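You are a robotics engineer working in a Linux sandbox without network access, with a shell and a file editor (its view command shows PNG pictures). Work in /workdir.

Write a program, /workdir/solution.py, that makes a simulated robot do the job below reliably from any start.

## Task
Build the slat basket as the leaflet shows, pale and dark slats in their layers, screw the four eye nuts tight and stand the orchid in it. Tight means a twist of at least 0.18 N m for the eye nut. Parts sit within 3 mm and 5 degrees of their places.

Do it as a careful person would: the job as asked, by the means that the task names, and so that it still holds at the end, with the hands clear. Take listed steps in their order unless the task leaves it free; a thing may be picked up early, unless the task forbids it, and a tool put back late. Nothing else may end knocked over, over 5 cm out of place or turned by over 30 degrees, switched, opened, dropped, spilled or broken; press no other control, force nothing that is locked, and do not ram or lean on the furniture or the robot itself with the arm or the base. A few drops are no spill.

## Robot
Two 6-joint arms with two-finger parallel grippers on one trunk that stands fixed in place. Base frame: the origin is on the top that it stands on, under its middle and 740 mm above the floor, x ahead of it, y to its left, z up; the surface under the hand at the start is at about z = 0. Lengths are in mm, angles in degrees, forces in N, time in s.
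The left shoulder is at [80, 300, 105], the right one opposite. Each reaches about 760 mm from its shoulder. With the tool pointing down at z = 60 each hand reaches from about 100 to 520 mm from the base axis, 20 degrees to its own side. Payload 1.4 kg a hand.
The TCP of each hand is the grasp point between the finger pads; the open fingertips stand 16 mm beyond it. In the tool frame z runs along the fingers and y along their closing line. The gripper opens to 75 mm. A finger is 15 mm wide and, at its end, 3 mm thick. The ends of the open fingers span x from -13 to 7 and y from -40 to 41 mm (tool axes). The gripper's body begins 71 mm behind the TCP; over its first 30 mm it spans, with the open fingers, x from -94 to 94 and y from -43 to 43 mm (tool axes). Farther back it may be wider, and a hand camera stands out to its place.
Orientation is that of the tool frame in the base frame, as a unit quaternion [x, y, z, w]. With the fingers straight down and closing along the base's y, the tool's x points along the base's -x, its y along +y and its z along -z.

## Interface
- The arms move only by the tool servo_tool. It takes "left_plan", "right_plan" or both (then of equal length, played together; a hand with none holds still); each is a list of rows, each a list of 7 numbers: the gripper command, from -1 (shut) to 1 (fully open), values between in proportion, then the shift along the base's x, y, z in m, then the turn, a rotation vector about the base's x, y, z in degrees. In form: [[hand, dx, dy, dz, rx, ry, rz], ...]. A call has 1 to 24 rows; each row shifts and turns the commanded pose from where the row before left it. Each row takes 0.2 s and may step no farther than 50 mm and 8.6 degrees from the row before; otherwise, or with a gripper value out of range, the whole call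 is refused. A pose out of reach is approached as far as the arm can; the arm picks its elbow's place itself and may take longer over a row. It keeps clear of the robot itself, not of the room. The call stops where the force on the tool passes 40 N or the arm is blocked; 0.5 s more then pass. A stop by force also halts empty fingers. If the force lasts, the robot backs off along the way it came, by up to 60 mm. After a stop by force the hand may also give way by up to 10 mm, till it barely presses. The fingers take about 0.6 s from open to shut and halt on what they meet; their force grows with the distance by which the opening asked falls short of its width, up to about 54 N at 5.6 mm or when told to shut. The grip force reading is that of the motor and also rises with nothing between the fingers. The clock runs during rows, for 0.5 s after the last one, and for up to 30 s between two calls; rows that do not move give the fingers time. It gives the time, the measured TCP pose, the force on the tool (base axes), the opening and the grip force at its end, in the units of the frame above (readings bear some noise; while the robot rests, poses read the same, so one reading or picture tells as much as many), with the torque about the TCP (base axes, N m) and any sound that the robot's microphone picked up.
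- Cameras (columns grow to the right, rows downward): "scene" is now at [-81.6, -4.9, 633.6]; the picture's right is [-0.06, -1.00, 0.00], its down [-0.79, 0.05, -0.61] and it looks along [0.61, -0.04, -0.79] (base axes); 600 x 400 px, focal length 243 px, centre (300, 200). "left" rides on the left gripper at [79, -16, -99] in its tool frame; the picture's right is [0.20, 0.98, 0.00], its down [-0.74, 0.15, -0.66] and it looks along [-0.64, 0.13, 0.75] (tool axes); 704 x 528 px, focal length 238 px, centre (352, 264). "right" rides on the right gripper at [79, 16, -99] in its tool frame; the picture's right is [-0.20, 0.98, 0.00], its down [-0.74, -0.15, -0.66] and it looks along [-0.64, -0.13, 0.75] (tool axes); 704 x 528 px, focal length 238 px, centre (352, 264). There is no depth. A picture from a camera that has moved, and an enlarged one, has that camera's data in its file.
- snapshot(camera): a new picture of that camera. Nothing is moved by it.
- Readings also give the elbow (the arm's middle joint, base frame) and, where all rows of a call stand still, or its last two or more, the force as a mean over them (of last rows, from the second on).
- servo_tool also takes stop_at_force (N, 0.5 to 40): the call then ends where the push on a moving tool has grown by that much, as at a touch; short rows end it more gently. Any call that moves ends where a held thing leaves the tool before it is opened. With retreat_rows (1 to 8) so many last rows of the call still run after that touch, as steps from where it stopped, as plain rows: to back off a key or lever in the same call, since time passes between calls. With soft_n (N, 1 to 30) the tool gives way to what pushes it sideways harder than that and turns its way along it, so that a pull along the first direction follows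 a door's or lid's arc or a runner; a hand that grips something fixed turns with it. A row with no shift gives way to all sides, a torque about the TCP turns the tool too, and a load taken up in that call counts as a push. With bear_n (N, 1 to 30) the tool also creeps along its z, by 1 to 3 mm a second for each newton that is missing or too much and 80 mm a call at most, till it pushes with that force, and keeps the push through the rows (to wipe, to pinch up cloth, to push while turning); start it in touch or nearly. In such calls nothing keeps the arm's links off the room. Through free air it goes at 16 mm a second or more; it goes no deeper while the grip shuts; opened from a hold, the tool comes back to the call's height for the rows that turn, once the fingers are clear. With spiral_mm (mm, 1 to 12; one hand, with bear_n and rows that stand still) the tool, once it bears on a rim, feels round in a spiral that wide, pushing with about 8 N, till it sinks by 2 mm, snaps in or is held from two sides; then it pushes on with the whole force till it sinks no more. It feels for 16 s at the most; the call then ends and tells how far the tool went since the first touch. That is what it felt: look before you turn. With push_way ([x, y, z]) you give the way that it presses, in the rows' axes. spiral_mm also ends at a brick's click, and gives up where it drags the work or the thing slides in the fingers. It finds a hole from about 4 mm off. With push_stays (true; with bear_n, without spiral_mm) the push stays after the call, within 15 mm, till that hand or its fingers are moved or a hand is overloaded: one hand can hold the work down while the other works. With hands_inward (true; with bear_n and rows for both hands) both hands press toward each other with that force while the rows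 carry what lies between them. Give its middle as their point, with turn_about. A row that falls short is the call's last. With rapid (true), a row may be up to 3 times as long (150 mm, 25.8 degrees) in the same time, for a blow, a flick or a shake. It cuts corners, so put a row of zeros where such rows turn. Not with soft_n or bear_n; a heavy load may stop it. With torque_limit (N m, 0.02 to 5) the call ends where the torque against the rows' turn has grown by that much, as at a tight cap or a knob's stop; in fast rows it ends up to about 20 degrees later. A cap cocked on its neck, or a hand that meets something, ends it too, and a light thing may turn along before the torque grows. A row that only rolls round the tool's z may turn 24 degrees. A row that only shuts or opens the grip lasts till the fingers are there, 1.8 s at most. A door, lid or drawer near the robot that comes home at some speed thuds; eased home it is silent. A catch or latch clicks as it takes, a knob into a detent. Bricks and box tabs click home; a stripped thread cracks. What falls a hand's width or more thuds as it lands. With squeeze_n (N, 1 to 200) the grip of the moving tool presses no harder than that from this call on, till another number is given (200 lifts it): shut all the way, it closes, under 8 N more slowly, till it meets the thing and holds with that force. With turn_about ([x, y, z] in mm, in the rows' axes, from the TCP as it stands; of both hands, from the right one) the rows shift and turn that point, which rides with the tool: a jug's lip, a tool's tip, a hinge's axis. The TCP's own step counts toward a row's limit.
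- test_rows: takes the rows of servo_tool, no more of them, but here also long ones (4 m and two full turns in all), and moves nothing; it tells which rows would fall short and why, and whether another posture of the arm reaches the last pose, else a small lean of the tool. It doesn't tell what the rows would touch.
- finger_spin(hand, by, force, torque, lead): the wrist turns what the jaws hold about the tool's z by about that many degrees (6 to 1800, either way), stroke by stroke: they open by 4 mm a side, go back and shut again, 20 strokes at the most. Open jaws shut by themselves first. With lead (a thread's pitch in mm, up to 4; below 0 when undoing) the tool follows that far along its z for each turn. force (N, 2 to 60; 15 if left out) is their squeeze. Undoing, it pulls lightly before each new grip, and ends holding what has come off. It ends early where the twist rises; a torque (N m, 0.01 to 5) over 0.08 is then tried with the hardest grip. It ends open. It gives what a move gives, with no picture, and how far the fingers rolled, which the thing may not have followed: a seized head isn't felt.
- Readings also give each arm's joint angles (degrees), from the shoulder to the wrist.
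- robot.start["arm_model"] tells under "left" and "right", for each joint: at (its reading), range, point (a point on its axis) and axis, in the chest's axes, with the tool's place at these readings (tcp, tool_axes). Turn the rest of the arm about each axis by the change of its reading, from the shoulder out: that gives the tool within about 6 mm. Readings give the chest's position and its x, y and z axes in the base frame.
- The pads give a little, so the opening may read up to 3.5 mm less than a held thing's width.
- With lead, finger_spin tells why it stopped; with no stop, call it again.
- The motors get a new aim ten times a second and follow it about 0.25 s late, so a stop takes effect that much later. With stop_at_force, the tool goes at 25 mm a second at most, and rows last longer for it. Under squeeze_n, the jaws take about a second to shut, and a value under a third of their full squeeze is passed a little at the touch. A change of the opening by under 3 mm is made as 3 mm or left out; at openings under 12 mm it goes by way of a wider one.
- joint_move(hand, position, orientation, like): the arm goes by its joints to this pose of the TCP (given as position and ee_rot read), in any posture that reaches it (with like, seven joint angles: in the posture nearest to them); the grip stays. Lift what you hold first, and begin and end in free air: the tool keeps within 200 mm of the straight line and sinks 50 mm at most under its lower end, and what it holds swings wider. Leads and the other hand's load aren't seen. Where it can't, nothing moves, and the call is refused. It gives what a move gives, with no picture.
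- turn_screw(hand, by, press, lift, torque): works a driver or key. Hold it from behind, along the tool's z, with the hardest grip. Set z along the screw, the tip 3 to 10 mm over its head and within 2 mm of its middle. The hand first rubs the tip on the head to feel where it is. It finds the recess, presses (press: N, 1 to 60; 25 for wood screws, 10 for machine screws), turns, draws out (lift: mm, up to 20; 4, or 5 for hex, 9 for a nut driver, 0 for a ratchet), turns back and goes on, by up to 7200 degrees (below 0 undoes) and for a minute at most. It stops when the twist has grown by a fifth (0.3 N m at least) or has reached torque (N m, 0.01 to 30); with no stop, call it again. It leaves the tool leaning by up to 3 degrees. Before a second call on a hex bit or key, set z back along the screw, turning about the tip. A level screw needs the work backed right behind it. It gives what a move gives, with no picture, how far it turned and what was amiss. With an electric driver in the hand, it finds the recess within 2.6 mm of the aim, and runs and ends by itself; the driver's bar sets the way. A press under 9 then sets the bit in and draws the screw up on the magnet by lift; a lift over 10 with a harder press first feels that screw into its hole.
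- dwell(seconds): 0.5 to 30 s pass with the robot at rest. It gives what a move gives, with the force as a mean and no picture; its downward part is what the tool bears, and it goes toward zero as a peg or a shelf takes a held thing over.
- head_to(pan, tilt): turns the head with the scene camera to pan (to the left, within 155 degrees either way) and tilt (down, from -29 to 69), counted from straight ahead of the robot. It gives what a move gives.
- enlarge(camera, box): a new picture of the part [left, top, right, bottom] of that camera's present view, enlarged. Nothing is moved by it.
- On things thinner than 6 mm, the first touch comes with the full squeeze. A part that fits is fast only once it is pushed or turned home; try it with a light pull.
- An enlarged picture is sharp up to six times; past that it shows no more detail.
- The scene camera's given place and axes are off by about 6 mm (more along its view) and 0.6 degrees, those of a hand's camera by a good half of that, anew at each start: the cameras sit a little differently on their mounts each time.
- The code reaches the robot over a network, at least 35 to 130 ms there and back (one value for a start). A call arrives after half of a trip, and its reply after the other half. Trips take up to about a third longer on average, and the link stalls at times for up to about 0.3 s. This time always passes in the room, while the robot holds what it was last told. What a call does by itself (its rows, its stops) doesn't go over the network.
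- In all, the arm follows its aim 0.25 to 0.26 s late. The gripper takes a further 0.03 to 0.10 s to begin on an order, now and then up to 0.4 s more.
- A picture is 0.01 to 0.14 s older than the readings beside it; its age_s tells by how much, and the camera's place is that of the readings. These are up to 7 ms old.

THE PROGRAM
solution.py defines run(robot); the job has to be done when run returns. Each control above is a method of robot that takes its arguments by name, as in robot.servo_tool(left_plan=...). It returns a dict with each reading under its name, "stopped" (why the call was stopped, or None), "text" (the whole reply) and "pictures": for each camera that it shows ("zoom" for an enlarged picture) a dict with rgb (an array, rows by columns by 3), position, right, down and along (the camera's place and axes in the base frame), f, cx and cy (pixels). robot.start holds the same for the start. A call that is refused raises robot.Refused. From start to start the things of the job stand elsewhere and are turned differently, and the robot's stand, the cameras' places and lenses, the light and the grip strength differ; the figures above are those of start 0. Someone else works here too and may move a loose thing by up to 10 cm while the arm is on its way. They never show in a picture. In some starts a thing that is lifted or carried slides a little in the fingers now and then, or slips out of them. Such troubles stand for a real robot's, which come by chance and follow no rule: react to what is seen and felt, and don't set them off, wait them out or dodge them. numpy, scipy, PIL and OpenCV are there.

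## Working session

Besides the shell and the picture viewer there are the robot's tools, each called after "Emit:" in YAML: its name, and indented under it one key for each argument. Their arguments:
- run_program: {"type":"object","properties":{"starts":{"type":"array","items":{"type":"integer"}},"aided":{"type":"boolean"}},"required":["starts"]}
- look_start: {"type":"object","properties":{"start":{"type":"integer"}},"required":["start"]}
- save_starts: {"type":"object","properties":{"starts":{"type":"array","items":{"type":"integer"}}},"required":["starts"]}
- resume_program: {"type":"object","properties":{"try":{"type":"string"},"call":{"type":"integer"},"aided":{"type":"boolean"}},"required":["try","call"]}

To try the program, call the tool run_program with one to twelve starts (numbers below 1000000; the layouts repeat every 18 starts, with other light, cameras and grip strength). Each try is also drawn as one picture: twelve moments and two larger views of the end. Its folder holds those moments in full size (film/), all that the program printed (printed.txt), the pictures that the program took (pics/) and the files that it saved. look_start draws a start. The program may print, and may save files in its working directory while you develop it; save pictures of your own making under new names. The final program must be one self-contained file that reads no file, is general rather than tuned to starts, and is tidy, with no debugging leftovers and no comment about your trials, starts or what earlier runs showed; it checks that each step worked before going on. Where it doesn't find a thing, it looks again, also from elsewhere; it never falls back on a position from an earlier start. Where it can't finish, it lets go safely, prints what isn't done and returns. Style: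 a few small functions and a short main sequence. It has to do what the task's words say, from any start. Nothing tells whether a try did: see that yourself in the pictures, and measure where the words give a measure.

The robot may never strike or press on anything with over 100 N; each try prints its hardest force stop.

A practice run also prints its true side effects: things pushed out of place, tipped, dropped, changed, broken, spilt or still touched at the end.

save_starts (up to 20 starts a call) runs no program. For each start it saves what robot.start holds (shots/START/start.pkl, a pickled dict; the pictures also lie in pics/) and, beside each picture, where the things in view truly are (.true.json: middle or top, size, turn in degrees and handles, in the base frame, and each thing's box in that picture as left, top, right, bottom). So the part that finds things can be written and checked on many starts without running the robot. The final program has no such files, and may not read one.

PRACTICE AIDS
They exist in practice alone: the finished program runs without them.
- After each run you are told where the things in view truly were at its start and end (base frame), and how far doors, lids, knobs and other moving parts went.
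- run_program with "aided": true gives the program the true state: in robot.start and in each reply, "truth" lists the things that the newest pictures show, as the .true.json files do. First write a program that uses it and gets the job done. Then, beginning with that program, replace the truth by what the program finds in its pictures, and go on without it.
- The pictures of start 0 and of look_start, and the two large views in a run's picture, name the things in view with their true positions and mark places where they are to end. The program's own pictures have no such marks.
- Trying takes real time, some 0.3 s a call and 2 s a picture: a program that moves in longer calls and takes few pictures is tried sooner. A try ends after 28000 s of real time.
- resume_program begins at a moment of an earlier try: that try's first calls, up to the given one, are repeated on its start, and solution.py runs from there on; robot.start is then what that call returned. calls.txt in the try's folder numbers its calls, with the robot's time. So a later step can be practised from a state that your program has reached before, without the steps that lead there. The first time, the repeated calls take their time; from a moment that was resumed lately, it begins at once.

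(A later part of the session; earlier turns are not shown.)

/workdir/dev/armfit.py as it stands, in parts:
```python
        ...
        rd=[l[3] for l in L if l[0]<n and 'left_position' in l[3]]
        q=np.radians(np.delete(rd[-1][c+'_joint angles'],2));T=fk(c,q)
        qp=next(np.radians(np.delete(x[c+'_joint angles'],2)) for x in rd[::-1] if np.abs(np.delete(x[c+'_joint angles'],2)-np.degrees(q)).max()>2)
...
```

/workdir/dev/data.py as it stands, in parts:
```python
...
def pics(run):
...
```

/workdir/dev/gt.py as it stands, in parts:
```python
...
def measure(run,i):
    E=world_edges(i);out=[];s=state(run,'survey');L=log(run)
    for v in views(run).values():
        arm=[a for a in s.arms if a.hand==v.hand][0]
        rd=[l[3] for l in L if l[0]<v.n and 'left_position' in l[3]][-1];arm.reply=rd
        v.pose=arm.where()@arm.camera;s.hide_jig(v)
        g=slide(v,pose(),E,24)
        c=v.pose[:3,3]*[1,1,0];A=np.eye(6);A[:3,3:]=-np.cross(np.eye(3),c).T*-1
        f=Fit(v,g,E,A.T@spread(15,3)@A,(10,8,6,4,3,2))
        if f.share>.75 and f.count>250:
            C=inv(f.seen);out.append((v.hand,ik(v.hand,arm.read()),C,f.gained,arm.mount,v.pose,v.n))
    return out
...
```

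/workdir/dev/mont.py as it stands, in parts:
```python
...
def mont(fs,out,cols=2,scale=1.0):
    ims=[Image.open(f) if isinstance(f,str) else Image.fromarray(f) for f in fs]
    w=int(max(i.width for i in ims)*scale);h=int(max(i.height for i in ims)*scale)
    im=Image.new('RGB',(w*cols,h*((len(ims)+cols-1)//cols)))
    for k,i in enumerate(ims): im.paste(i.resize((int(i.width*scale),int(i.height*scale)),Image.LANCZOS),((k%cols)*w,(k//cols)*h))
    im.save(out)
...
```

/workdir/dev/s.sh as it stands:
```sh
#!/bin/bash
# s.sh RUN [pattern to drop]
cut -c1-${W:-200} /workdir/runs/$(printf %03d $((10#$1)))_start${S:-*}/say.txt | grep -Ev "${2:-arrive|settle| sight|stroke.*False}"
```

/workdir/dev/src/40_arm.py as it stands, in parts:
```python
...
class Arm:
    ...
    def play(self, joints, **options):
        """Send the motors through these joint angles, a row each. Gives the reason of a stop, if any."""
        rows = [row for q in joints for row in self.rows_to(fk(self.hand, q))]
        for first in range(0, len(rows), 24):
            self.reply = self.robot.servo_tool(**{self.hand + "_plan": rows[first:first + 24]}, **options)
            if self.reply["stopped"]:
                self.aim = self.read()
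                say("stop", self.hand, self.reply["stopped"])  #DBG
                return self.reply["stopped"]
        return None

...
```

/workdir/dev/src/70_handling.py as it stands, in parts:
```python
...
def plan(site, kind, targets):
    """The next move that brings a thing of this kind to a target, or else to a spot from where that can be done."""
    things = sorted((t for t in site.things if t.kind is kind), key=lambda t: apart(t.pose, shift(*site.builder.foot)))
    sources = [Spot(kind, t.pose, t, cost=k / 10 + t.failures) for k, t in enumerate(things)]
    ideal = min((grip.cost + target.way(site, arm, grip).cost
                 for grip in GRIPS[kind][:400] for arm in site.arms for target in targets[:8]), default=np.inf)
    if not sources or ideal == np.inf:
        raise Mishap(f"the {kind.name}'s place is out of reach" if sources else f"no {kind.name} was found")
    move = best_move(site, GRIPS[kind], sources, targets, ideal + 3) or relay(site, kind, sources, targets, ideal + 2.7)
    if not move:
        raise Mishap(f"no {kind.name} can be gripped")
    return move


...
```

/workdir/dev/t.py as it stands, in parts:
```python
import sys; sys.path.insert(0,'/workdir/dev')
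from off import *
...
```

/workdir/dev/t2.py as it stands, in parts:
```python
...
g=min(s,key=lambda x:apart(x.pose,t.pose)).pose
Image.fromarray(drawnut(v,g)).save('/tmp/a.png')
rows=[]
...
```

```bash
cd /workdir/dev && python3 - <<'E'
import sys,re,collections; sys.path.insert(0,'/workdir/dev'); from off import *
keys=set()
for s in range(19,25):
  for n,name,kw,r in log(f'032_start{s}'):
    if name=='servo_tool':
        keys|=set(r)
        t=[l for l in r['text'].split('\n') if 'out of reach' in l or 'leant' in l]
        for l in t:
            h='left' if 'left' in l[:12] else 'right'
            print(s,n,h,np.delete(r[h+'_joint angles'],2).round().astype(int),np.round(r[h+'_position']).astype(int),l.replace(' hand out of reach, approached as far as the arm can','').replace('the arm would meet','').replace('degrees','')[5:110])
print(keys)
E
```

```text
19 380 left [  5  41  70  56  61 -73] [541 210  39] eft forearm leant on something, up to 7 N
19 381 left [  6  41  70  56  60 -72] [538 208  38] eft forearm leant on something, up to 7 N
19 382 left [  6  41  69  57  60 -72] [537 208  37] eft forearm leant on something, up to 9 N
19 383 left [  6  41  69  57  60 -72] [537 208  37] eft forearm leant on something, up to 9 N
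19 384 left [  5  42  66  68  60 -73] [508 216  48] eft forearm leant on something, up to 9 N
19 386 left [-10  33  84  69  61 -87] [445 327  34] eft forearm leant on something, up to 7 N
19 1259 right [  1  10  80  88  58 -96] [ 385 -242  185] : row 24 (row 24: joint 4 at its end (1 is at the shoulder); short by 5.0 mm and 0.0 )
19 1260 right [  1  11  80  88  58 -96] [ 385 -242  186] : row 1 (row 1: joint 4 at its end (1 is at the shoulder); short by 4.0 mm and 0.0 )
19 1340 right [  1  10  80  87  57 -96] [ 387 -240  190] : row 1 (row 1: joint 4 at its end (1 is at the shoulder); short by 4.0 mm and 0.0 )
19 1419 right [  -4   11   82   88   50 -101] [ 388 -248  182] : row 23 (row 23: joint 4 at its end (1 is at the shoulder); short by 5.0 mm and 0.0 )
20 132 right [42 -9 90 87 90 -2] [ 223 -157  218] : row 5 (row 5: joint 4 at its end (1 is at the shoulder); short by 21.0 mm and 4.0 )
20 134 right [43 12 52 88 89  1] [307 -63 286] : row 5 (row 5: joint 4 at its end (1 is at the shoulder); short by 13.0 mm and 1.0 )
20 168 right [  1 -14  93  88  91   1] [ 260 -299  223] : row 19 (row 19: joint 4 at its end (1 is at the shoulder); short by 9.0 mm and 0.0 )
20 210 right [-92 -14  98  88  90   0] [  54 -486  203] : row 6 (row 6: joint 4 at its end (1 is at the shoulder); short by 21.0 mm and 4.0 )
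20 301 right [ 10 -14  98  87  90  -2] [ 244 -270  200] : row 18 (row 18: joint 4 at its end (1 is at the shoulder); short by 11.0 mm and 3.0 )
20 305 right [ 32 -15  99  88  90  -2] [ 214 -205  203] : row 8 (row 8: joint 4 at its end (1 is at the shoulder); short by 11.0 mm and 2.0 )
20 951 right [ 55 -14  99  87  90  -3] [ 171 -151  198] : row 6 (row 6: joint 4 at its end (1 is at the shoulder); short by 11.0 mm and 2.0 )
20 1177 left [ 22 -48 142  53  95  14] [215 242  98]  row 14 (row 14:  the robot's body; short by 6.0 mm and 1.0 )
20 1179 left [ 21 -48 142  53  94  12] [220 243 100]  row 3 (row 3:  the robot's body; short by 4.0 mm and 0.0 )
20 1232 right [ -1 -15  96  88  90  -2] [ 248 -304  214] : row 1 (row 1: joint 4 at its end (1 is at the shoulder); short by 7.0 mm and 2.0 )
20 1244 right [-94 -17  97  88  91   3] [  45 -482  217] : row 7 (row 7: joint 4 at its end (1 is at the shoulder); short by 11.0 mm and 2.0 )
20 1261 left [ 16 -48 142  54  96  14] [219 261  97]  row 5 (row 5:  the robot's body; short by 8.0 mm and 0.0 )
20 1357 left [ 17 -48 143  54  96  15] [217 257  95]  row 5 (row 5:  the robot's body; short by 5.0 mm and 0.0 )
20 1412 right [  1 -15  96  88  91  -1] [ 247 -300  213] : row 1 (row 1: joint 4 at its end (1 is at the shoulder); short by 9.0 mm and 3.0 )
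20 1432 right [ 46 -16  95  87  90  -3] [ 192 -162  223] : row 7 (row 7: joint 4 at its end (1 is at the shoulder); short by 22.0 mm and 4.0 )
20 1441 left [ 16 -47 142  54  95  15] [217 258  95]  row 5 (row 5:  the robot's body; short by 5.0 mm and 0.0 )
20 1508 right [ -5 -15 100  88  90  -1] [ 237 -318  199] : row 2 (row 2: joint 4 at its end (1 is at the shoulder); short by 9.0 mm and 3.0 )
20 1537 left [ 18 -48 142  54  96  15] [216 257  96]  row 5 (row 5:  the robot's body; short by 4.0 mm and 0.0 )
21 447 left [ 16 -46 135  58  97   2] [227 271 129]  row 4 (row 4:  the robot's body; short by 7.0 mm and 1.0 )
21 531 left [ 14 -44 135  56  96   1] [234 273 128]  row 4 (row 4:  the robot's body; short by 23.0 mm and 2.0 )
21 615 left [ 13 -44 135  56  95   0] [237 275 127]  row 4 (row 4:  the robot's body; short by 27.0 mm and 3.0 )
21 699 left [ 16 -44 136  55  97   2] [237 269 123]  row 4 (row 4:  the robot's body; short by 17.0 mm and 2.0 )
21 703 left [ 16 -45 136  56  97   3] [233 269 124]  row 4 (row 4:  the robot's body; short by 3.0 mm and 0.0 )
21 783 left [ 16 -44 136  55  98   2] [236 269 126]  row 4 (row 4:  the robot's body; short by 20.0 mm and 2.0 )
21 807 left [ 5 -6 86 88 92 -5] [294 289 225]  row 4 (row 4: joint 4 at its end (1 is at the shoulder); short by 31.0 mm and 2.0 )
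22 553 right [-11 -27 136  56  93   2] [ 225 -337   75] : row 2 (row 2:  the robot's body; short by 4.0 mm and 2.0 )
22 557 right [ -9 -26 138  53  94   4] [ 231 -334   64] : row 1 (row 1:  the robot's body; short by 4.0 mm and 1.0 )
22 558 right [ -9 -26 138  53  94   4] [ 231 -334   64] : row 1 (row 1:  the robot's body; short by 5.0 mm and 1.0 )
22 559 right [ -9 -26 138  53  94   4] [ 231 -334   63] : row 1 (row 1:  the robot's body; short by 4.0 mm and 1.0 )
22 567 right [ -9 -40 135  60  94   5] [ 218 -334  108] : row 6 (row 6:  the robot's body; short by 6.0 mm and 2.0 )
22 647 right [ -5 -39 138  49  95   0] [ 252 -332  104] : row 24 (row 24:  the robot's body; short by 6.0 mm and 1.0 )
22 648 right [ -5 -39 138  49  95   0] [ 252 -332  104] : row 1 (row 1:  the robot's body; short by 12.0 mm and 2.0 )
22 733 right [ -3 -40 138  50  92   2] [ 249 -315  103] : row 2 (row 2:  the robot's body; short by 13.0 mm and 2.0 )
22 819 right [-11 -35 140  52  89   6] [ 234 -326   78] : row 11 (row 11:  the robot's body; short by 4.0 mm and 2.0 )
22 822 right [-11 -35 140  51  89   6] [ 236 -326   77] : row 1 (row 1:  the robot's body; short by 4.0 mm and 0.0 )
22 823 right [-11 -35 140  51  89   6] [ 236 -325   77] : row 1 (row 1:  the robot's body; short by 5.0 mm and 2.0 )
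22 824 right [-11 -35 140  51  89   6] [ 236 -325   77] : row 1 (row 1:  the robot's body; short by 5.0 mm and 2.0 )
22 825 right [-11 -35 140  51  89   6] [ 235 -325   77] : row 1 (row 1:  the robot's body; short by 4.0 mm and 1.0 )
22 913 right [ -6 -40 137  52  97   2] [ 244 -340  108] : row 22 (row 22:  the robot's body; short by 7.0 mm and 1.0 )
22 914 right [ -6 -40 137  52  97   2] [ 244 -339  107] : row 1 (row 1:  the robot's body; short by 13.0 mm and 2.0 )
23 183 right [ 65  53  41  72 116  63] [316 152  72] : row 11 (row 11:  the other arm; short by 10.0 mm and 1.0 )
23 186 right [ 65  53  42  72 116  63] [316 152  70] : row 1 (row 1:  the other arm; short by 7.0 mm and 1.0 )
23 187 right [ 65  53  42  72 116  63] [316 152  70] : row 1 (row 1:  the other arm; short by 8.0 mm and 1.0 )
23 188 right [ 65  53  42  72 116  63] [316 152  70] : row 1 (row 1:  the other arm; short by 7.0 mm and 1.0 )
23 193 right [ 66  54  48  65 117  64] [309 163  33] : row 4 (row 4:  the other arm; short by 4.0 mm and 0.0 )
23 269 left [ 20 -46 144  67  67 -57] [163 229  77]  row 11 (row 11:  the robot's body; short by 15.0 mm and 1.0 )
23 273 left [ 19 -46 147  64  67 -58] [162 232  61]  row 1 (row 1:  the robot's body; short by 8.0 mm and 1.0 )
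23 274 left [ 19 -46 147  64  67 -58] [162 232  61]  row 1 (row 1:  the robot's body; short by 7.0 mm and 1.0 )
23 275 left [ 19 -46 147  64  67 -58] [162 232  61]  row 1 (row 1:  the robot's body; short by 4.0 mm and 0.0 )
23 363 left [ 17 -47 143  68  68 -54] [162 238  78]  row 13 (row 13:  the robot's body; short by 14.0 mm and 4.0 )
23 366 left [ 17 -48 144  67  68 -54] [162 237  74]  row 1 (row 1:  the robot's body; short by 4.0 mm and 0.0 )
23 367 left [ 18 -48 145  67  68 -54] [162 237  74]  row 1 (row 1:  the robot's body; short by 7.0 mm and 1.0 )
23 368 left [ 18 -48 145  67  68 -54] [161 237  74]  row 1 (row 1:  the robot's body; short by 8.0 mm and 1.0 )
23 369 left [ 18 -48 145  67  68 -54] [161 237  74]  row 1 (row 1:  the robot's body; short by 3.0 mm and 0.0 )
23 617 left [ 17 -47 144  68  68 -54] [163 238  75]  row 13 (row 13:  the robot's body; short by 13.0 mm and 4.0 )
23 620 left [ 18 -47 145  67  68 -54] [163 236  72]  row 1 (row 1:  the robot's body; short by 4.0 mm and 1.0 )
23 621 left [ 18 -47 145  67  68 -54] [163 236  72]  row 1 (row 1:  the robot's body; short by 7.0 mm and 1.0 )
23 622 left [ 18 -47 145  67  68 -54] [163 236  72]  row 1 (row 1:  the robot's body; short by 7.0 mm and 1.0 )
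23 623 left [ 18 -47 145  67  68 -54] [163 236  72]  row 1 (row 1:  the robot's body; short by 4.0 mm and 0.0 )
23 713 left [ 19 -48 144  68  68 -54] [161 234  78]  row 13 (row 13:  the robot's body; short by 10.0 mm and 3.0 )
23 716 left [ 20 -48 144  67  68 -53] [159 233  75]  row 1 (row 1:  the robot's body; short by 4.0 mm and 0.0 )
23 717 left [ 20 -48 144  67  68 -53] [159 233  75]  row 1 (row 1:  the robot's body; short by 8.0 mm and 1.0 )
23 718 left [ 20 -48 144  67  68 -53] [159 233  75]  row 1 (row 1:  the robot's body; short by 8.0 mm and 1.0 )
23 719 left [ 20 -48 144  67  68 -53] [159 233  75]  row 1 (row 1:  the robot's body; short by 4.0 mm and 0.0 )
23 747 left [  7   5  69  88  83 -21] [356 259 255]  row 11 (row 11: joint 4 at its end (1 is at the shoulder); short by 11.0 mm and 3.0 )
24 157 right [ 41 -28 139  52  79 -23] [ 187 -170   66] : row 22 (row 22:  the robot's body; short by 9.0 mm and 0.0 )
24 160 right [ 42 -28 139  51  80 -23] [ 188 -168   64] : row 1 (row 1:  the robot's body; short by 5.0 mm and 0.0 )
24 161 right [ 42 -28 139  51  80 -23] [ 188 -168   64] : row 1 (row 1:  the robot's body; short by 8.0 mm and 1.0 )
24 162 right [ 42 -28 139  51  80 -23] [ 188 -168   64] : row 1 (row 1:  the robot's body; short by 7.0 mm and 1.0 )
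24 163 right [ 42 -28 139  51  80 -23] [ 188 -168   64] : row 2 (row 2:  the robot's body; short by 4.0 mm and 0.0 )
24 251 right [ 43 -27 139  51  80 -21] [ 186 -165   64] : row 10 (row 10:  the robot's body; short by 7.0 mm and 0.0 )
24 254 right [ 43 -27 139  50  80 -21] [ 186 -165   63] : row 1 (row 1:  the robot's body; short by 6.0 mm and 1.0 )
24 255 right [ 43 -27 139  50  80 -21] [ 186 -165   63] : row 1 (row 1:  the robot's body; short by 8.0 mm and 1.0 )
24 256 right [ 43 -27 139  50  80 -21] [ 186 -165   63] : row 1 (row 1:  the robot's body; short by 8.0 mm and 1.0 )
24 257 right [ 43 -27 139  50  80 -21] [ 186 -165   63] : row 1 (row 1:  the robot's body; short by 4.0 mm and 0.0 )
24 345 right [ 42 -28 138  52  80 -23] [ 188 -169   67] : row 10 (row 10:  the robot's body; short by 7.0 mm and 0.0 )
24 348 right [ 42 -27 139  50  80 -22] [ 189 -167   62] : row 1 (row 1:  the robot's body; short by 3.0 mm and 0.0 )
24 349 right [ 42 -27 139  50  80 -22] [ 189 -167   62] : row 1 (row 1:  the robot's body; short by 7.0 mm and 1.0 )
24 350 right [ 42 -27 139  50  80 -22] [ 189 -167   62] : row 1 (row 1:  the robot's body; short by 7.0 mm and 1.0 )
24 351 right [ 42 -27 139  50  80 -22] [ 189 -167   62] : row 1 (row 1:  the robot's body; short by 4.0 mm and 0.0 )
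24 439 right [ 43 -28 138  52  80 -22] [ 185 -167   68] : row 10 (row 10:  the robot's body; short by 9.0 mm and 0.0 )
24 442 right [ 44 -26 140  48  81 -21] [ 187 -162   56] : row 3 (row 3:  the robot's body; short by 5.0 mm and 1.0 )
24 443 right [ 44 -26 140  48  81 -21] [ 187 -162   56] : row 1 (row 1:  the robot's body; short by 7.0 mm and 1.0 )
24 444 right [ 44 -26 140  48  81 -21] [ 187 -162   56] : row 1 (row 1:  the robot's body; short by 7.0 mm and 1.0 )
24 445 right [ 44 -26 140  48  81 -21] [ 187 -162   56] : row 1 (row 1:  the robot's body; short by 3.0 mm and 0.0 )
24 533 right [ 41 -28 139  51  79 -23] [ 188 -170   65] : row 10 (row 10:  the robot's body; short by 4.0 mm and 0.0 )
24 536 right [ 41 -28 139  51  79 -23] [ 188 -170   65] : row 1 (row 1:  the robot's body; short by 8.0 mm and 1.0 )
24 537 right [ 41 -28 139  51  79 -23] [ 188 -170   65] : row 1 (row 1:  the robot's body; short by 8.0 mm and 1.0 )
24 538 right [ 41 -28 139  51  79 -23] [ 188 -170   65] : row 1 (row 1:  the robot's body; short by 8.0 mm and 1.0 )
24 539 right [ 41 -28 139  51  79 -23] [ 188 -170   65] : row 2 (row 2:  the robot's body; short by 4.0 mm and 0.0 )
24 540 right [ 41 -28 139  51  79 -23] [ 188 -170   65] : row 11 (row 11:  the robot's body; short by 3.0 mm and 0.0 )
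24 567 right [  4 -10  81  88  91   7] [ 294 -279  260] : row 21 (row 21: joint 4 at its end (1 is at the shoulder); short by 25.0 mm and 1.0 )
{'right_elbow', 'left_ft_torque', 'left_elbow', 'right_width', "left joints allow a turn about the tool's z of", 'the left forearm leant on something, up to 7 N', 'time', 'head pan, tilt', 'stopped in row 9 (right hand)', 'text', 'right hand out of reach, approached as far as the arm can', 'right_ft_torque', 'pictures', 'stopped in row 6 (right hand)', 'right_ee_rot', 'chest axes', 'stopped', "right joints allow a turn about the tool's z of", 'left_grasp_force', 'right_joint angles', 'right_mean force', 'left_joint angles', 'the left forearm leant on something, up to 9 N', 'left_ee_rot', 'chest position', 'right_position', 'left_contact_force', 'right_grasp_force', 'left_position', 'left_width', 'right_contact_force', 'left_mean force', 'left hand out of reach, approached as far as the arm can', 'truth'}
```

```bash
cd /workdir/dev && S=19 W=200 ./s.sh 32 'arrive|settle| sight|stroke.*False|cal |^  File|^    |seen|saved|touch0' | awk -F'[[ ]' '$2>330' | head -230
```

```text
[331 698s 717r]  down 0.0 [-0.72  0.59  1.17] [ 0.  -0.6  1.1]
[334 703s 720r] DONE lay slat 8
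[334 703s 741r] move pale slat left 0.84 [312.76 273.93] [159.92  -7.6    7.  ] [ 0.64 13.76] 19.94 17.2 False
[338 726s 750r]  confirm 0.97 [ 0.95 -2.75 -0.43] 6.54 0.0
[343 735s 754r]  pick left [-1.19 -0.85  0.96] 16.9
[345 738s 757r]  held 0.79 56 [ 0.55 -0.18  1.68  0.04 -0.52  0.03]
[352 754s 766r] move pale slat right 0.02 [159.92  -7.6 ] [ 363.61 -166.43   84.8 ] [ 0.64 13.76] 20.0 17.2 True
[356 764s 773r]  confirm 1.0 [ 0.18  0.67 -0.64] 6.36 0.0
[360 772s 776r]  pick right [-0.34  0.42  1.07] 16.6
[362 774s 779r]  held 1.0 55 [-0.18 -0.02  0.5   0.09  0.22 -0.07]
[369 789s 792r]  probe [0. 0.] -1.04 [1.6 0.4 0.2] [-0.14 -0.2  -0.94 -0.14 -0.12 -1.14]
[370 791s 794r]  down 0.0 [ 0.12 -0.01  1.83] [-0.3 -0.5 -0.7]
[373 796s 797r] DONE lay slat 9
[373 796s 818r] move pale slat left 1.06 [515.97 181.79] [364.12 -42.43  84.8 ] [-2.97 13.51] 31.98 17.2 True
[377 822s 831r]  confirm 0.97 [ 3.08 22.14 -2.59] 7.05 0.2
[382 833s 838r]  pick left [10.04 -1.13 11.82] 0.0
[384 836s 839r] move pale slat left 1.24 [463.15 310.26] [364.12 -42.43  84.8 ] [-2.97 13.51] 32.11 17.2 True
[387 841s 843r] move pale slat left 1.32 [377.51 401.41] [364.12 -42.43  84.8 ] [-2.97 13.51] 32.02 17.2 True
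[389 846s 847r]  confirm 0.96 [-0.12 -2.44 -1.52] 7.29 0.25
[389 846s 847r] move pale slat left 1.32 [377.59 398.85] [364.12 -42.43  84.8 ] [-2.97 13.51] 31.96 17.2 True
[391 848s 849r]  confirm 0.96 [-0.05 -1.93  0.27] 7.35 0.25
[391 848s 849r] move pale slat left 1.32 [377.69 396.81] [364.12 -42.43  84.8 ] [-2.97 13.51] 31.94 17.2 True
[393 850s 851r]  confirm 0.96 [-1.45 -0.4   0.16] 7.37 0.24
[393 850s 851r] move pale slat left 1.31 [376.37 396.31] [364.12 -42.43  84.8 ] [-2.97 13.51] 31.95 17.2 True
[395 852s 853r]  confirm 0.96 [-1.02  0.36  0.25] 7.49 0.24
[395 852s 853r] move pale slat left 1.31 [375.58 396.51] [364.12 -42.43  84.8 ] [-2.97 13.51] 31.94 17.2 True
[397 854s 856r]  confirm 0.96 [-0.27 -0.71  0.2 ] 7.46 0.24
[397 854s 856r] move pale slat left 1.31 [375.53 395.65] [364.12 -42.43  84.8 ] [-2.97 13.51] 31.95 17.2 True
[399 856s 858r]  confirm 0.96 [-0.1  -0.17  0.13] 7.34 0.24
[399 856s 858r] move pale slat left 1.31 [375.6  395.38] [364.12 -42.43  84.8 ] [-2.97 13.51] 31.95 17.2 True
[401 858s 860r]  confirm 0.96 [-1.69 -0.74 -0.04] 7.14 0.23
[401 858s 860r] move pale slat left 1.31 [373.95 394.6 ] [364.12 -42.43  84.8 ] [-2.97 13.51] 31.94 17.2 True
[403 861s 862r]  confirm 0.96 [-0.28  0.38  0.08] 7.19 0.23
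[403 861s 863r] move pale slat left 1.31 [373.75 394.91] [364.12 -42.43  84.8 ] [-2.97 13.51] 31.94 17.2 True
[405 863s 864r]  confirm 0.96 [ 0.59  0.05 -0.02] 7.1 0.23
[405 863s 864r] move pale slat left 1.31 [374.41 394.9 ] [364.12 -42.43  84.8 ] [-2.97 13.51] 31.92 17.2 True
[407 864s 867r]  confirm 0.96 [-0.72  0.17  0.46] 7.52 0.23
[407 864s 867r] TROUBLE no pale slat could be fetched Traceback (most recent call last):
<run_path>.Mishap: no pale slat could be fetched
[467 965s 981r] move pale slat left 1.17 [494.99 255.22] [364.12 -42.43  84.8 ] [-2.97 13.51] 32.14 17.2 True
[470 994s 992r]  confirm 0.93 [ 4.44  2.33 -0.68] 6.72 0.23
[476 1003s 996r]  pick left [ 0.54  1.27 -0.05] 16.6
[478 1006s 998r]  held 0.62 55 [ 2.02 -0.08  0.72 -0.17  0.5   0.17]
[486 1023s 1011r]  probe [0. 0.] 0.04 [ 1.7 -3.6  1.4] [-0.51  0.24  0.05 -0.51 -0.1   0.04]
[487 1026s 1013r]  down 0.0 [0.21 0.15 0.91] [ 0.7 -1.8  1.6]
[490 1030s 1016r] DONE lay slat 10
[490 1030s 1026r] move pale slat left 2.39 [375.25 394.62] [ 425.86 -104.69   98.8 ] [-25.31  12.93] 39.98 17.2 True
[493 1046s 1032r]  confirm 0.89 [-1.73  2.26 -0.58] 7.22 0.29
[499 1056s 1036r]  pick left [ 0.03 -0.53 -0.45] 16.6
[501 1058s 1038r]  held 0.59 54 [-0.11 -0.05  0.87  0.45  0.41 -0.06]
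[509 1078s 1053r]  probe [0. 0.] 14.28 [-1.3  0.9  2.1] [ 0.18  0.35 13.45  0.13  0.38 16.26]
[513 1087s 1059r]  probe [0. 0.] 14.09 [-5.3  3.9 -0.3] [ 0.23 -0.33 13.25  0.09 -0.3  16.1 ]
[521 1104s 1070r]  probe [2.5 0. ] 9.96 [-0.5  1.5  0.3] [-1.47  1.67  9.45 -1.55  1.68 11.17]
[526 1115s 1077r]  probe [1.25 2.17] 0.12 [ 2.7 -2.4  0.7] [-0.61  0.79  0.01 -1.02  0.78  0.38]
[527 1116s 1078r]  down 0.0 [-1.04  0.13  1.05] [ 1.2 -0.6  1.7]
[530 1120s 1081r] DONE lay slat 11
[530 1120s 1119r] move pale slat left 0.64 [443.45 306.52] [ 301.87 -104.18   98.8 ] [-1.17 13.73] 26.03 17.2 True
[533 1153s 1129r]  confirm 0.92 [ 3.87  2.79 -0.78] 7.01 0.21
[538 1162s 1133r]  pick left [-0.08  0.66  0.59] 16.6
[540 1164s 1135r]  held 1.0 56 [ 1.96  0.13  0.73 -0.15  0.75 -0.04]
[549 1183s 1149r]  probe [0. 0.] -0.01 [-0.1 -0.8  0.6] [ 0.64  0.27 -0.11  0.18  0.27  0.1 ]
[550 1185s 1151r]  down 0.0 [1.25 0.52 0.16] [ 2.2 -1.9  1.1]
[553 1189s 1153r] DONE lay slat 12
[553 1189s 1172r] move dark slat right 0.02 [ 300.87 -563.71] [ 363.61 -166.43  112.8 ] [ 0.64 13.76] 20.0 17.2 True
[556 1213s 1181r]  confirm 0.97 [-1.29 -1.83 -0.94] 6.94 0.0
[560 1220s 1184r]  pick right [ 0.69 -0.26  0.3 ] 16.9
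[562 1222s 1187r]  held 1.0 55 [-0.48 -0.19  1.81  0.1  -0.08  0.07]
[572 1243s 1203r]  probe [0. 0.] -0.17 [1.2 1.5 1.1] [-0.43 -0.91  0.2  -0.44 -0.6  -0.51]
[573 1244s 1204r]  down 0.0 [-0.02 -1.07  0.12] [ 0.7  0.8 -0.2]
[576 1248s 1207r] DONE lay slat 13
[576 1248s 1230r] move dark slat right 0.31 [ 501.48 -355.55] [364.12 -42.43 112.8 ] [ 0.64 13.76] 19.98 17.2 True
[580 1278s 1245r]  confirm 0.98 [ 1.   -0.   -0.03] 6.63 0.19
[586 1287s 1249r]  pick right [ 0.42 -0.2   0.76] 16.9
[588 1290s 1252r]  held 1.0 56 [-0.44 -0.08  0.56 -0.01 -0.07  0.19]
[595 1306s 1267r]  probe [0. 0.] -2.84 [1.2 1.  0.9] [-0.3  -0.62 -2.42 -0.31 -0.82 -3.24]
[596 1307s 1269r]  down 0.0 [ 0.07 -0.82  0.93] [0.7 2.6 2.6]
[599 1310s 1272r] DONE lay slat 14
[599 1310s 1274r] move eye nut right 0.76 [ 423.41 -313.29] [ 363.71 -309.72   25.  ] [0.   3.18] 45.0 27.0 True
[602 1318s 1279r]  confirm 0.77 [-1.08 -0.47  0.  ] 5.3 0.07
[607 1328s 1283r]  pick right [ 0.02 -0.66 -0.25] 27.0
[614 1348s 1296r] move eye nut right 0.26 [ 363.71 -309.72] [ 301.61 -166.17  153.8 ] [-2.57 11.26] 24.0 5.4 True
[618 1357s 1301r]  confirm 1.0 [-1.73  0.41  0.  ] 25.0 0.01
[623 1366s 1310r]  pick right [-0.52 -0.3  -0.92] 5.4
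[625 1369s 1315r]  held 0.92 40 [ 1.54 -0.16 -0.04  0.11 -0.12 -0.  ]
[635 1392s 1339r]   touch [-5.26  1.59  0.  ] [[ 1.13  1.38 -1.97]] [-2.1 -0.9  4.5]
[640 1402s 1351r]   touch [0. 0. 0.] [[-0.88  1.87 -5.31]] [-0.9  0.8  2.8]
[729 1604s 1536r] stop right stopped in row 6 (right hand): the torque grew by the amount asked; the commanded pose is now the measured one
[729 1604s 1536r]   stroke 22 -0.69 27.38 [-0.86  1.97  0.54] [-1.4  0.2 -0.6] [-0.08 -0.01 -0.11] 5.4 True
[730 1604s 1537r]    step 32.38 29.6 0.13 [1.3 0.4 1.1] [ 0.06 -0.18  0.18] 5.4 None
[731 1606s 1539r]    step 37.38 33.58 0.31 [ 0.3 -0.1 -0.3] [ 0.04 -0.13  0.36] 5.4 None
[732 1606s 1540r]    step 42.38 38.33 0.37 [ 0.2 -0.9  0.6] [ 0.12 -0.15  0.42] 5.4 None
[733 1608s 1541r]    step 47.38 42.96 0.45 [ 0.6 -0.7  0.5] [ 0.15 -0.16  0.5 ] 5.4 None
[734 1608s 1543r]    step 52.38 47.61 0.47 [ 0.1 -1.3  0.1] [ 0.15 -0.2   0.52] 5.4 None
[735 1610s 1545r]    step 57.38 52.55 0.58 [ 0.1 -2.4 -0.8] [ 0.05 -0.06  0.63] 5.4 None
[735 1610s 1545r]  tight 2032.55 0.58
[737 1613s 1546r] DONE screw on eye nut 1
[737 1613s 1548r] move eye nut right 0.79 [ 640.09 -402.31] [ 363.71 -309.72   25.  ] [0.   3.18] 45.0 27.0 True
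[741 1624s 1553r]  confirm 0.75 [-0.57  1.86  0.  ] 5.3 0.07
[746 1633s 1557r]  pick right [-0.95 -0.29 -1.3 ] 27.0
[754 1657s 1573r] move eye nut right 0.27 [ 363.71 -309.72] [302.12 -42.18 153.8 ] [-2.57 11.26] 24.0 5.4 True
[758 1666s 1579r]  confirm 1.0 [-1.75  0.69  0.  ] 25.0 0.01
[763 1676s 1584r]  pick right [ 0.36 -0.05 -0.34] 5.4
[765 1679s 1587r]  held 0.95 40 [ 1.09 -0.27 -0.58 -0.12  0.03 -0.  ]
[775 1704s 1610r]   touch [-5.5  -0.09  0.  ] [[0.8  1.6  1.24]] [-1.5 -0.7  3.6]
[784 1721s 1627r]   touch [0. 0. 0.] [[-0.4   1.74 -1.93]] [-1.5 -0.9  3.3]
[881 1938s 1857r] stop right stopped in row 9 (right hand): the torque grew by the amount asked; the commanded pose is now the measured one
[881 1938s 1857r]   stroke 24 -0.8 47.24 [-1.81  0.77 -0.15] [-1.4  0.7  0.2] [ 0.02 -0.04 -0.08] 5.4 True
[882 1939s 1859r]    step 52.24 49.36 0.23 [-0.3 -0.4  0.5] [-0.08  0.11  0.27] 5.4 None
[883 1940s 1861r]    step 57.24 53.15 0.43 [ 0.5 -1.1  0.6] [-0.13  0.14  0.48] 5.4 None
[884 1941s 1863r]    step 62.24 57.92 0.51 [ 0.7 -0.7  0.6] [-0.11  0.23  0.55] 5.4 None
[885 1942s 1865r]    step 67.24 62.37 0.59 [ 0.8 -1.6  0.2] [-0.08  0.28  0.64] 5.4 None
[885 1942s 1865r]  tight 2222.37 0.59
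[887 1945s 1867r] DONE screw on eye nut 2
[887 1945s 1872r] move eye nut right 4.02 [ 442.74 -227.47] [ 363.71 -309.72    5.3 ] [ 0.03 -2.5 ] 10.0 27.0 False
[891 1961s 1880r]  confirm 0.77 [ 2.23 -0.02  0.  ] 5.3 1.0
[897 1972s 1885r]  pick right [-0.22 -0.19 -1.75] 28.8
[904 1990s 1897r] move eye nut right 0.59 [ 363.71 -309.72] [ 363.71 -309.72   25.  ] [0.   3.18] 45.0 27.0 True
[907 1994s 1900r]  confirm 1.0 [-2.07  0.75  0.  ] 5.3 0.07
[911 2002s 1903r]  pick right [ 0.7  -0.87  0.01] 27.0
[918 2021s 1916r] move eye nut right 0.48 [ 363.71 -309.72] [ 425.61 -166.69  153.8 ] [-2.57 11.26] 24.0 5.4 True
[922 2030s 1920r]  confirm 1.0 [-2.39 -0.28  0.  ] 25.0 0.0
[926 2038s 1924r]  pick right [ 1.2  -0.23  1.27] 5.4
[928 2041s 1927r]  held 0.98 40 [-0.13 -0.13 -1.97  0.23 -0.29  0.  ]
[937 2062s 1948r]   touch [-4.97  2.36  0.  ] [[ 0.96  0.94 -1.26]] [-1.8  0.   2.6]
[946 2080s 1966r]   touch [0. 0. 0.] [[ 0.73  0.2  -2.89]] [-0.5  2.   2.4]
[951 2090s 1979r]   touch [0.77 1.63 0.  ] [[ 1.16  0.21 -2.68]] [-2.7  0.1  0.7]
[956 2100s 1990r]   touch [-1.02  1.48  0.  ] [[ 1.81  0.35 -2.64]] [-1.8 -1.1  1. ]
[965 2117s 2010r]   touch [-1.79 -0.14  0.  ] [[ 3.02  0.85 -2.52]] [-1.   0.   1.9]
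[970 2127s 2025r]   touch [-0.77 -1.63  0.  ] [[1.97 1.43 0.45]] [-2.9  0.2  2.6]
[975 2137s 2036r]   touch [ 1.02 -1.48  0.  ] [[1.8  0.62 1.14]] [-5.1 -0.8 -0.2]
[984 2154s 2054r]   touch [1.79 0.14 0.  ] [[-1.57  0.85 -2.67]] [-1.1  0.6  1.5]
[989 2165s 2069r]   touch [0. 0. 0.] [[ 0.22  1.21 -2.13]] [-0.1  0.8  3. ]
[997 2180s 2088r]   touch [1.46 3.07 0.  ] [[0.98 0.98 1.04]] [-1.7 -0.1  2.8]
[1004 2194s 2104r]   touch [-0.62  3.34  0.  ] [[ 0.84 -0.6  -2.72]] [-1.5  0.   2.6]
[1009 2204s 2118r]   touch [-2.47  2.34  0.  ] [[ 2.47  0.63 -2.12]] [-2.7 -0.5  0.9]
[1018 2221s 2136r]   touch [-3.37  0.44  0.  ] [[0.9  1.35 1.04]] [-1.6  0.   2.6]
[1023 2231s 2149r]   touch [-2.99 -1.63  0.  ] [[1.94 1.39 1.44]] [-0.7 -0.7  2.6]
[1029 2243s 2163r]   touch [-1.46 -3.07  0.  ] [[0.27 1.88 1.26]] [-2.6 -0.7  2.3]
[1038 2261s 2186r]   touch [ 0.62 -3.34  0.  ] [[1.52 1.58 0.98]] [-2.2 -0.3  2.3]
[1043 2271s 2197r]   touch [ 2.47 -2.34  0.  ] [[2.02 0.71 1.7 ]] [-5.8 -1.3  0.3]
[1052 2289s 2214r]   touch [ 3.37 -0.44  0.  ] [[1.38 1.6  1.14]] [-3.4 -0.6  1.8]
[1058 2301s 2226r]   touch [2.99 1.63 0.  ] [[1.43 1.5  2.7 ]] [-0.9 -0.2  4.8]
[1065 2315s 2241r]   touch [0.77 1.63 0.  ] [[-0.42 -0.27 -1.65]] [-1.9 -0.7  1.6]
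[1071 2327s 2254r]   touch [-1.31  1.24  0.  ] [[ 0.9   1.72 -1.57]] [4.  1.3 5.3]
[1077 2339s 2268r]   touch [-1.58 -0.86  0.  ] [[ 1.18  1.99 -1.59]] [-1.8 -1.1  1. ]
[1086 2356s 2286r]   touch [ 0.33 -1.77  0.  ] [[0.82 0.52 2.43]] [2.9 0.8 6.4]
[1091 2366s 2298r]   touch [ 1.78 -0.23  0.  ] [[0.95 1.46 1.9 ]] [-4.9 -1.6  1.6]
[1098 2380s 2314r]   touch [2.15 4.52 0.  ] [[0.8  1.37 5.41]] [-1.7  0.1  4.9]
[1103 2390s 2328r]   touch [-0.03  5.    0.  ] [[0.63 1.9  5.18]] [-2.8 -0.8  3.7]
[1110 2404s 2342r]   touch [-2.19  4.49  0.  ] [[0.69 1.29 5.  ]] [-2.7  0.4  4.8]
[1115 2415s 2354r]   touch [-3.93  3.1   0.  ] [[0.54 0.91 5.2 ]] [-2.9 -0.8  4.9]
[1120 2425s 2365r]   touch [-4.88  1.09  0.  ] [[1.64 0.47 4.89]] [-5.9 -0.8  2.1]
[1126 2438s 2379r]   touch [-4.87 -1.14  0.  ] [[1.15 1.61 5.03]] [-3.1 -0.2  4.8]
[1132 2450s 2392r]   touch [-3.89 -3.14  0.  ] [[0.81 2.04 4.96]] [-7.  -1.4  3. ]
[1137 2460s 2404r]   touch [-2.15 -4.52  0.  ] [[0.53 1.78 4.57]] [-3.  -0.5  4.2]
[1142 2471s 2416r]   touch [ 0.03 -5.    0.  ] [[0.61 2.44 4.62]] [ 1.2 -1.1  6.9]
[1147 2481s 2427r]   touch [ 2.19 -4.49  0.  ] [[0.49 1.49 4.94]] [-5.6 -0.9  3.2]
[1152 2492s 2437r]   touch [ 3.93 -3.1   0.  ] [[-0.34  0.88  4.84]] [-2.8 -1.1  4.6]
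[1158 2504s 2450r]   touch [ 4.88 -1.09  0.  ] [[0.74 0.97 5.21]] [-2.6  0.1  4.4]
[1163 2514s 2461r]   touch [4.87 1.14 0.  ] [[0.65 1.16 4.86]] [-2.8 -0.1  4.3]
[1168 2525s 2472r]   touch [3.89 3.14 0.  ] [[1.03 1.33 4.96]] [-5.5 -1.   2.6]
[1169 2528s 2475r] TROUBLE an eye nut would not go onto its rod Traceback (most recent call last):
<run_path>.Mishap: an eye nut would not go onto its rod
[1239 2638s 2568r] move eye nut right 4.43 [ 362.02 -229.94] [ 363.71 -309.72    5.3 ] [-3.97 -8.51] 32.0 39.5 False
[1241 2648s 2577r] move eye nut right 7.55 [ 362.02 -229.94] [ 348.72 -394.7     5.3 ] [-3.97 -8.51] 32.0 39.5 False
[1243 2654s 2583r] move eye nut right 9.5 [ 362.02 -229.94] [ 348.72 -394.7     5.3 ] [-3.97 -8.51] 32.0 39.5 False
[1245 2659s 2590r] move eye nut right 8.47 [ 362.02 -229.94] [ 348.72 -394.7     5.3 ] [-3.97 -8.51] 32.0 39.5 False
[1247 2664s 2596r] move eye nut right 8.88 [ 362.02 -229.94] [ 348.72 -394.7     5.3 ] [-5.31 -8.39] 40.0 39.5 False
[1249 2669s 2603r] move eye nut right 10.5 [ 362.02 -229.94] [ 348.72 -394.7     5.3 ] [-6.24 -8.26] 46.0 39.5 False
[1251 2674s 2608r] move eye nut right 10.74 [ 362.02 -229.94] [ 348.72 -394.7     5.3 ] [-3.97 -8.51] 32.0 39.5 False
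[1253 2679s 2615r] move eye nut right 12.36 [ 362.02 -229.94] [ 348.72 -394.7     5.3 ] [-3.97 -8.51] 32.0 39.5 False
[1255 2684s 2621r] move eye nut right 13.85 [ 362.02 -229.94] [ 348.72 -394.7     5.3 ] [-3.97 -8.51] 32.0 39.5 False
[1257 2689s 2629r] TROUBLE no eye nut can be gripped Traceback (most recent call last):
<run_path>.Mishap: no eye nut can be gripped
[1319 2792s 2705r] move eye nut right 4.43 [ 362.47 -228.87] [ 363.71 -309.72    5.3 ] [-3.97 -8.51] 32.0 39.5 False
[1321 2802s 2712r] move eye nut right 7.24 [ 362.47 -228.87] [ 348.72 -394.7     5.3 ] [-3.97 -8.51] 32.0 39.5 False
[1323 2808s 2718r] move eye nut right 8.01 [ 362.47 -228.87] [ 348.72 -394.7     5.3 ] [-3.97 -8.51] 32.0 39.5 False
[1325 2813s 2724r] move eye nut right 8.66 [ 362.47 -228.87] [ 348.72 -394.7     5.3 ] [-3.97 -8.51] 32.0 39.5 False
[1327 2818s 2730r] move eye nut right 9.59 [ 362.47 -228.87] [ 348.72 -394.7     5.3 ] [-6.24 -8.26] 46.0 39.5 False
[1329 2823s 2735r] move eye nut right 10.59 [ 362.47 -228.87] [ 348.72 -394.7     5.3 ] [-3.97 -8.51] 32.0 39.5 False
[1331 2829s 2741r] move eye nut right 11.68 [ 362.47 -228.87] [ 348.72 -394.7     5.3 ] [-3.97 -8.51] 32.0 39.5 False
[1333 2834s 2747r] move eye nut right 12.74 [ 362.47 -228.87] [ 348.72 -394.7     5.3 ] [-3.97 -8.51] 32.0 39.5 False
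[1335 2839s 2753r] move eye nut right 13.43 [ 362.47 -228.87] [ 348.72 -394.7     5.3 ] [-3.97 -8.51] 32.0 39.5 False
[1337 2844s 2761r] TROUBLE no eye nut can be gripped Traceback (most recent call last):
<run_path>.Mishap: no eye nut can be gripped
[1399 2947s 2835r] move eye nut right 4.42 [ 363.21 -229.96] [ 363.71 -309.72    5.3 ] [-3.97 -8.51] 32.0 39.5 False
[1401 2958s 2844r] move eye nut right 6.13 [ 363.21 -229.96] [ 348.72 -394.7     5.3 ] [-5.31 -8.39] 40.0 39.5 False
[1403 2963s 2850r] move eye nut right 6.71 [ 363.21 -229.96] [ 348.72 -394.7     5.3 ] [-3.97 -8.51] 32.0 39.5 False
[1405 2968s 2855r] move eye nut right 7.86 [ 363.21 -229.96] [ 348.72 -394.7     5.3 ] [-3.97 -8.51] 32.0 39.5 False
[1407 2972s 2861r] move eye nut right 10.48 [ 363.21 -229.96] [ 348.72 -394.7     5.3 ] [-6.24 -8.26] 46.0 39.5 False
[1409 2978s 2867r] move eye nut right 9.98 [ 363.21 -229.96] [ 348.72 -394.7     5.3 ] [-3.97 -8.51] 32.0 39.5 False
[1411 2984s 2873r] move eye nut right 11.19 [ 363.21 -229.96] [ 348.72 -394.7     5.3 ] [-6.24 -8.26] 46.0 39.5 False
[1413 2990s 2879r] move eye nut right 13.31 [ 363.21 -229.96] [ 348.72 -394.7     5.3 ] [-3.97 -8.51] 32.0 39.5 False
[1415 2995s 2886r] move eye nut right 13.45 [ 363.21 -229.96] [ 348.72 -394.7     5.3 ] [-5.31 -8.39] 40.0 39.5 False
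[1417 3001s 2894r] TROUBLE no eye nut can be gripped Traceback (most recent call last):
<run_path>.Mishap: no eye nut can be gripped
[1479 3106s 2972r] move eye nut right 4.42 [ 362.75 -228.94] [ 363.71 -309.72    5.3 ] [-3.97 -8.51] 32.0 39.5 False
[1481 3116s 2981r] move eye nut right 6.81 [ 362.75 -228.94] [ 348.72 -394.7     5.3 ] [-3.97 -8.51] 32.0 39.5 False
[1483 3121s 2987r] move eye nut right 7.42 [ 362.75 -228.94] [ 348.72 -394.7     5.3 ] [-5.31 -8.39] 40.0 39.5 False
[1485 3126s 2993r] move eye nut right 8.31 [ 362.75 -228.94] [ 348.72 -394.7     5.3 ] [-3.97 -8.51] 32.0 39.5 False
[1487 3132s 2999r] move eye nut right 10.68 [ 362.75 -228.94] [ 348.72 -394.7     5.3 ] [-5.31 -8.39] 40.0 39.5 False
[1489 3137s 3005r] move eye nut right 10.82 [ 362.75 -228.94] [ 348.72 -394.7     5.3 ] [-3.97 -8.51] 32.0 39.5 False
[1491 3142s 3012r] move eye nut right 11.3 [ 362.75 -228.94] [ 348.72 -394.7     5.3 ] [-5.31 -8.39] 40.0 39.5 False
[1493 3148s 3017r] move eye nut right 11.77 [ 362.75 -228.94] [ 348.72 -394.7     5.3 ] [-3.97 -8.51] 32.0 39.5 False
[1495 3153s 3023r] move eye nut right 12.91 [ 362.75 -228.94] [ 348.72 -394.7     5.3 ] [-3.97 -8.51] 32.0 39.5 False
[1497 3159s 3032r] TROUBLE no eye nut can be gripped Traceback (most recent call last):
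<run_path>.Mishap: no eye nut can be gripped
```

```bash
cd /workdir/dev && python3 - <<'E'
import sys; sys.path.insert(0,'/workdir/dev'); from off import *
run='032_start19'
P={n:p for n,c,z,p,r in pics(run) if not z and c=='right' and 925<n<1170}
print(list(P))
ns=list(P); sel=[ns[i] for i in (0,1,2,7,17,18,19,22,23,24,25,-1)]
ims=[]
for n in sel:
    im=np.array(Image.open(P[n]['file']).convert('RGB'))[150:300,290:440]
    im=cv2.resize((255*(im/255)**.7).astype(np.uint8),None,fx=2,fy=2,interpolation=cv2.INTER_CUBIC);cv2.putText(im,str(n),(5,20),0,.7,(255,255,0),2)
    for y in range(0,300,50): im[y,::6]=(255,0,255)
    ims.append(im)
mont(ims,'/tmp/a.png',4)
for n,name,kw,r in log(run):
    if n in (928,930,1100) and 'truth' in r: print(n,name,len(r['truth']),[ (t['centre'],t['yaw'],t['tilt']) for t in r['truth'] if 'nut' in t['name']] if isinstance(r['truth'],list) else list(r['truth']))
E
```

```text
[930, 939, 948, 953, 958, 967, 972, 977, 986, 991, 999, 1006, 1011, 1020, 1025, 1031, 1040, 1045, 1054, 1060, 1067, 1073, 1079, 1088, 1093, 1100, 1105, 1112, 1117, 1122, 1128, 1134, 1139, 1144, 1149, 1154, 1160, 1165]
928 enlarge 16 [([317.0, -42.0, 140.0], -149.0, 0)]
930 snapshot 16 [([317.0, -42.0, 140.0], -149.0, 0)]
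1100 snapshot 16 [([317.0, -44.0, 140.0], -148.0, 0)]
```

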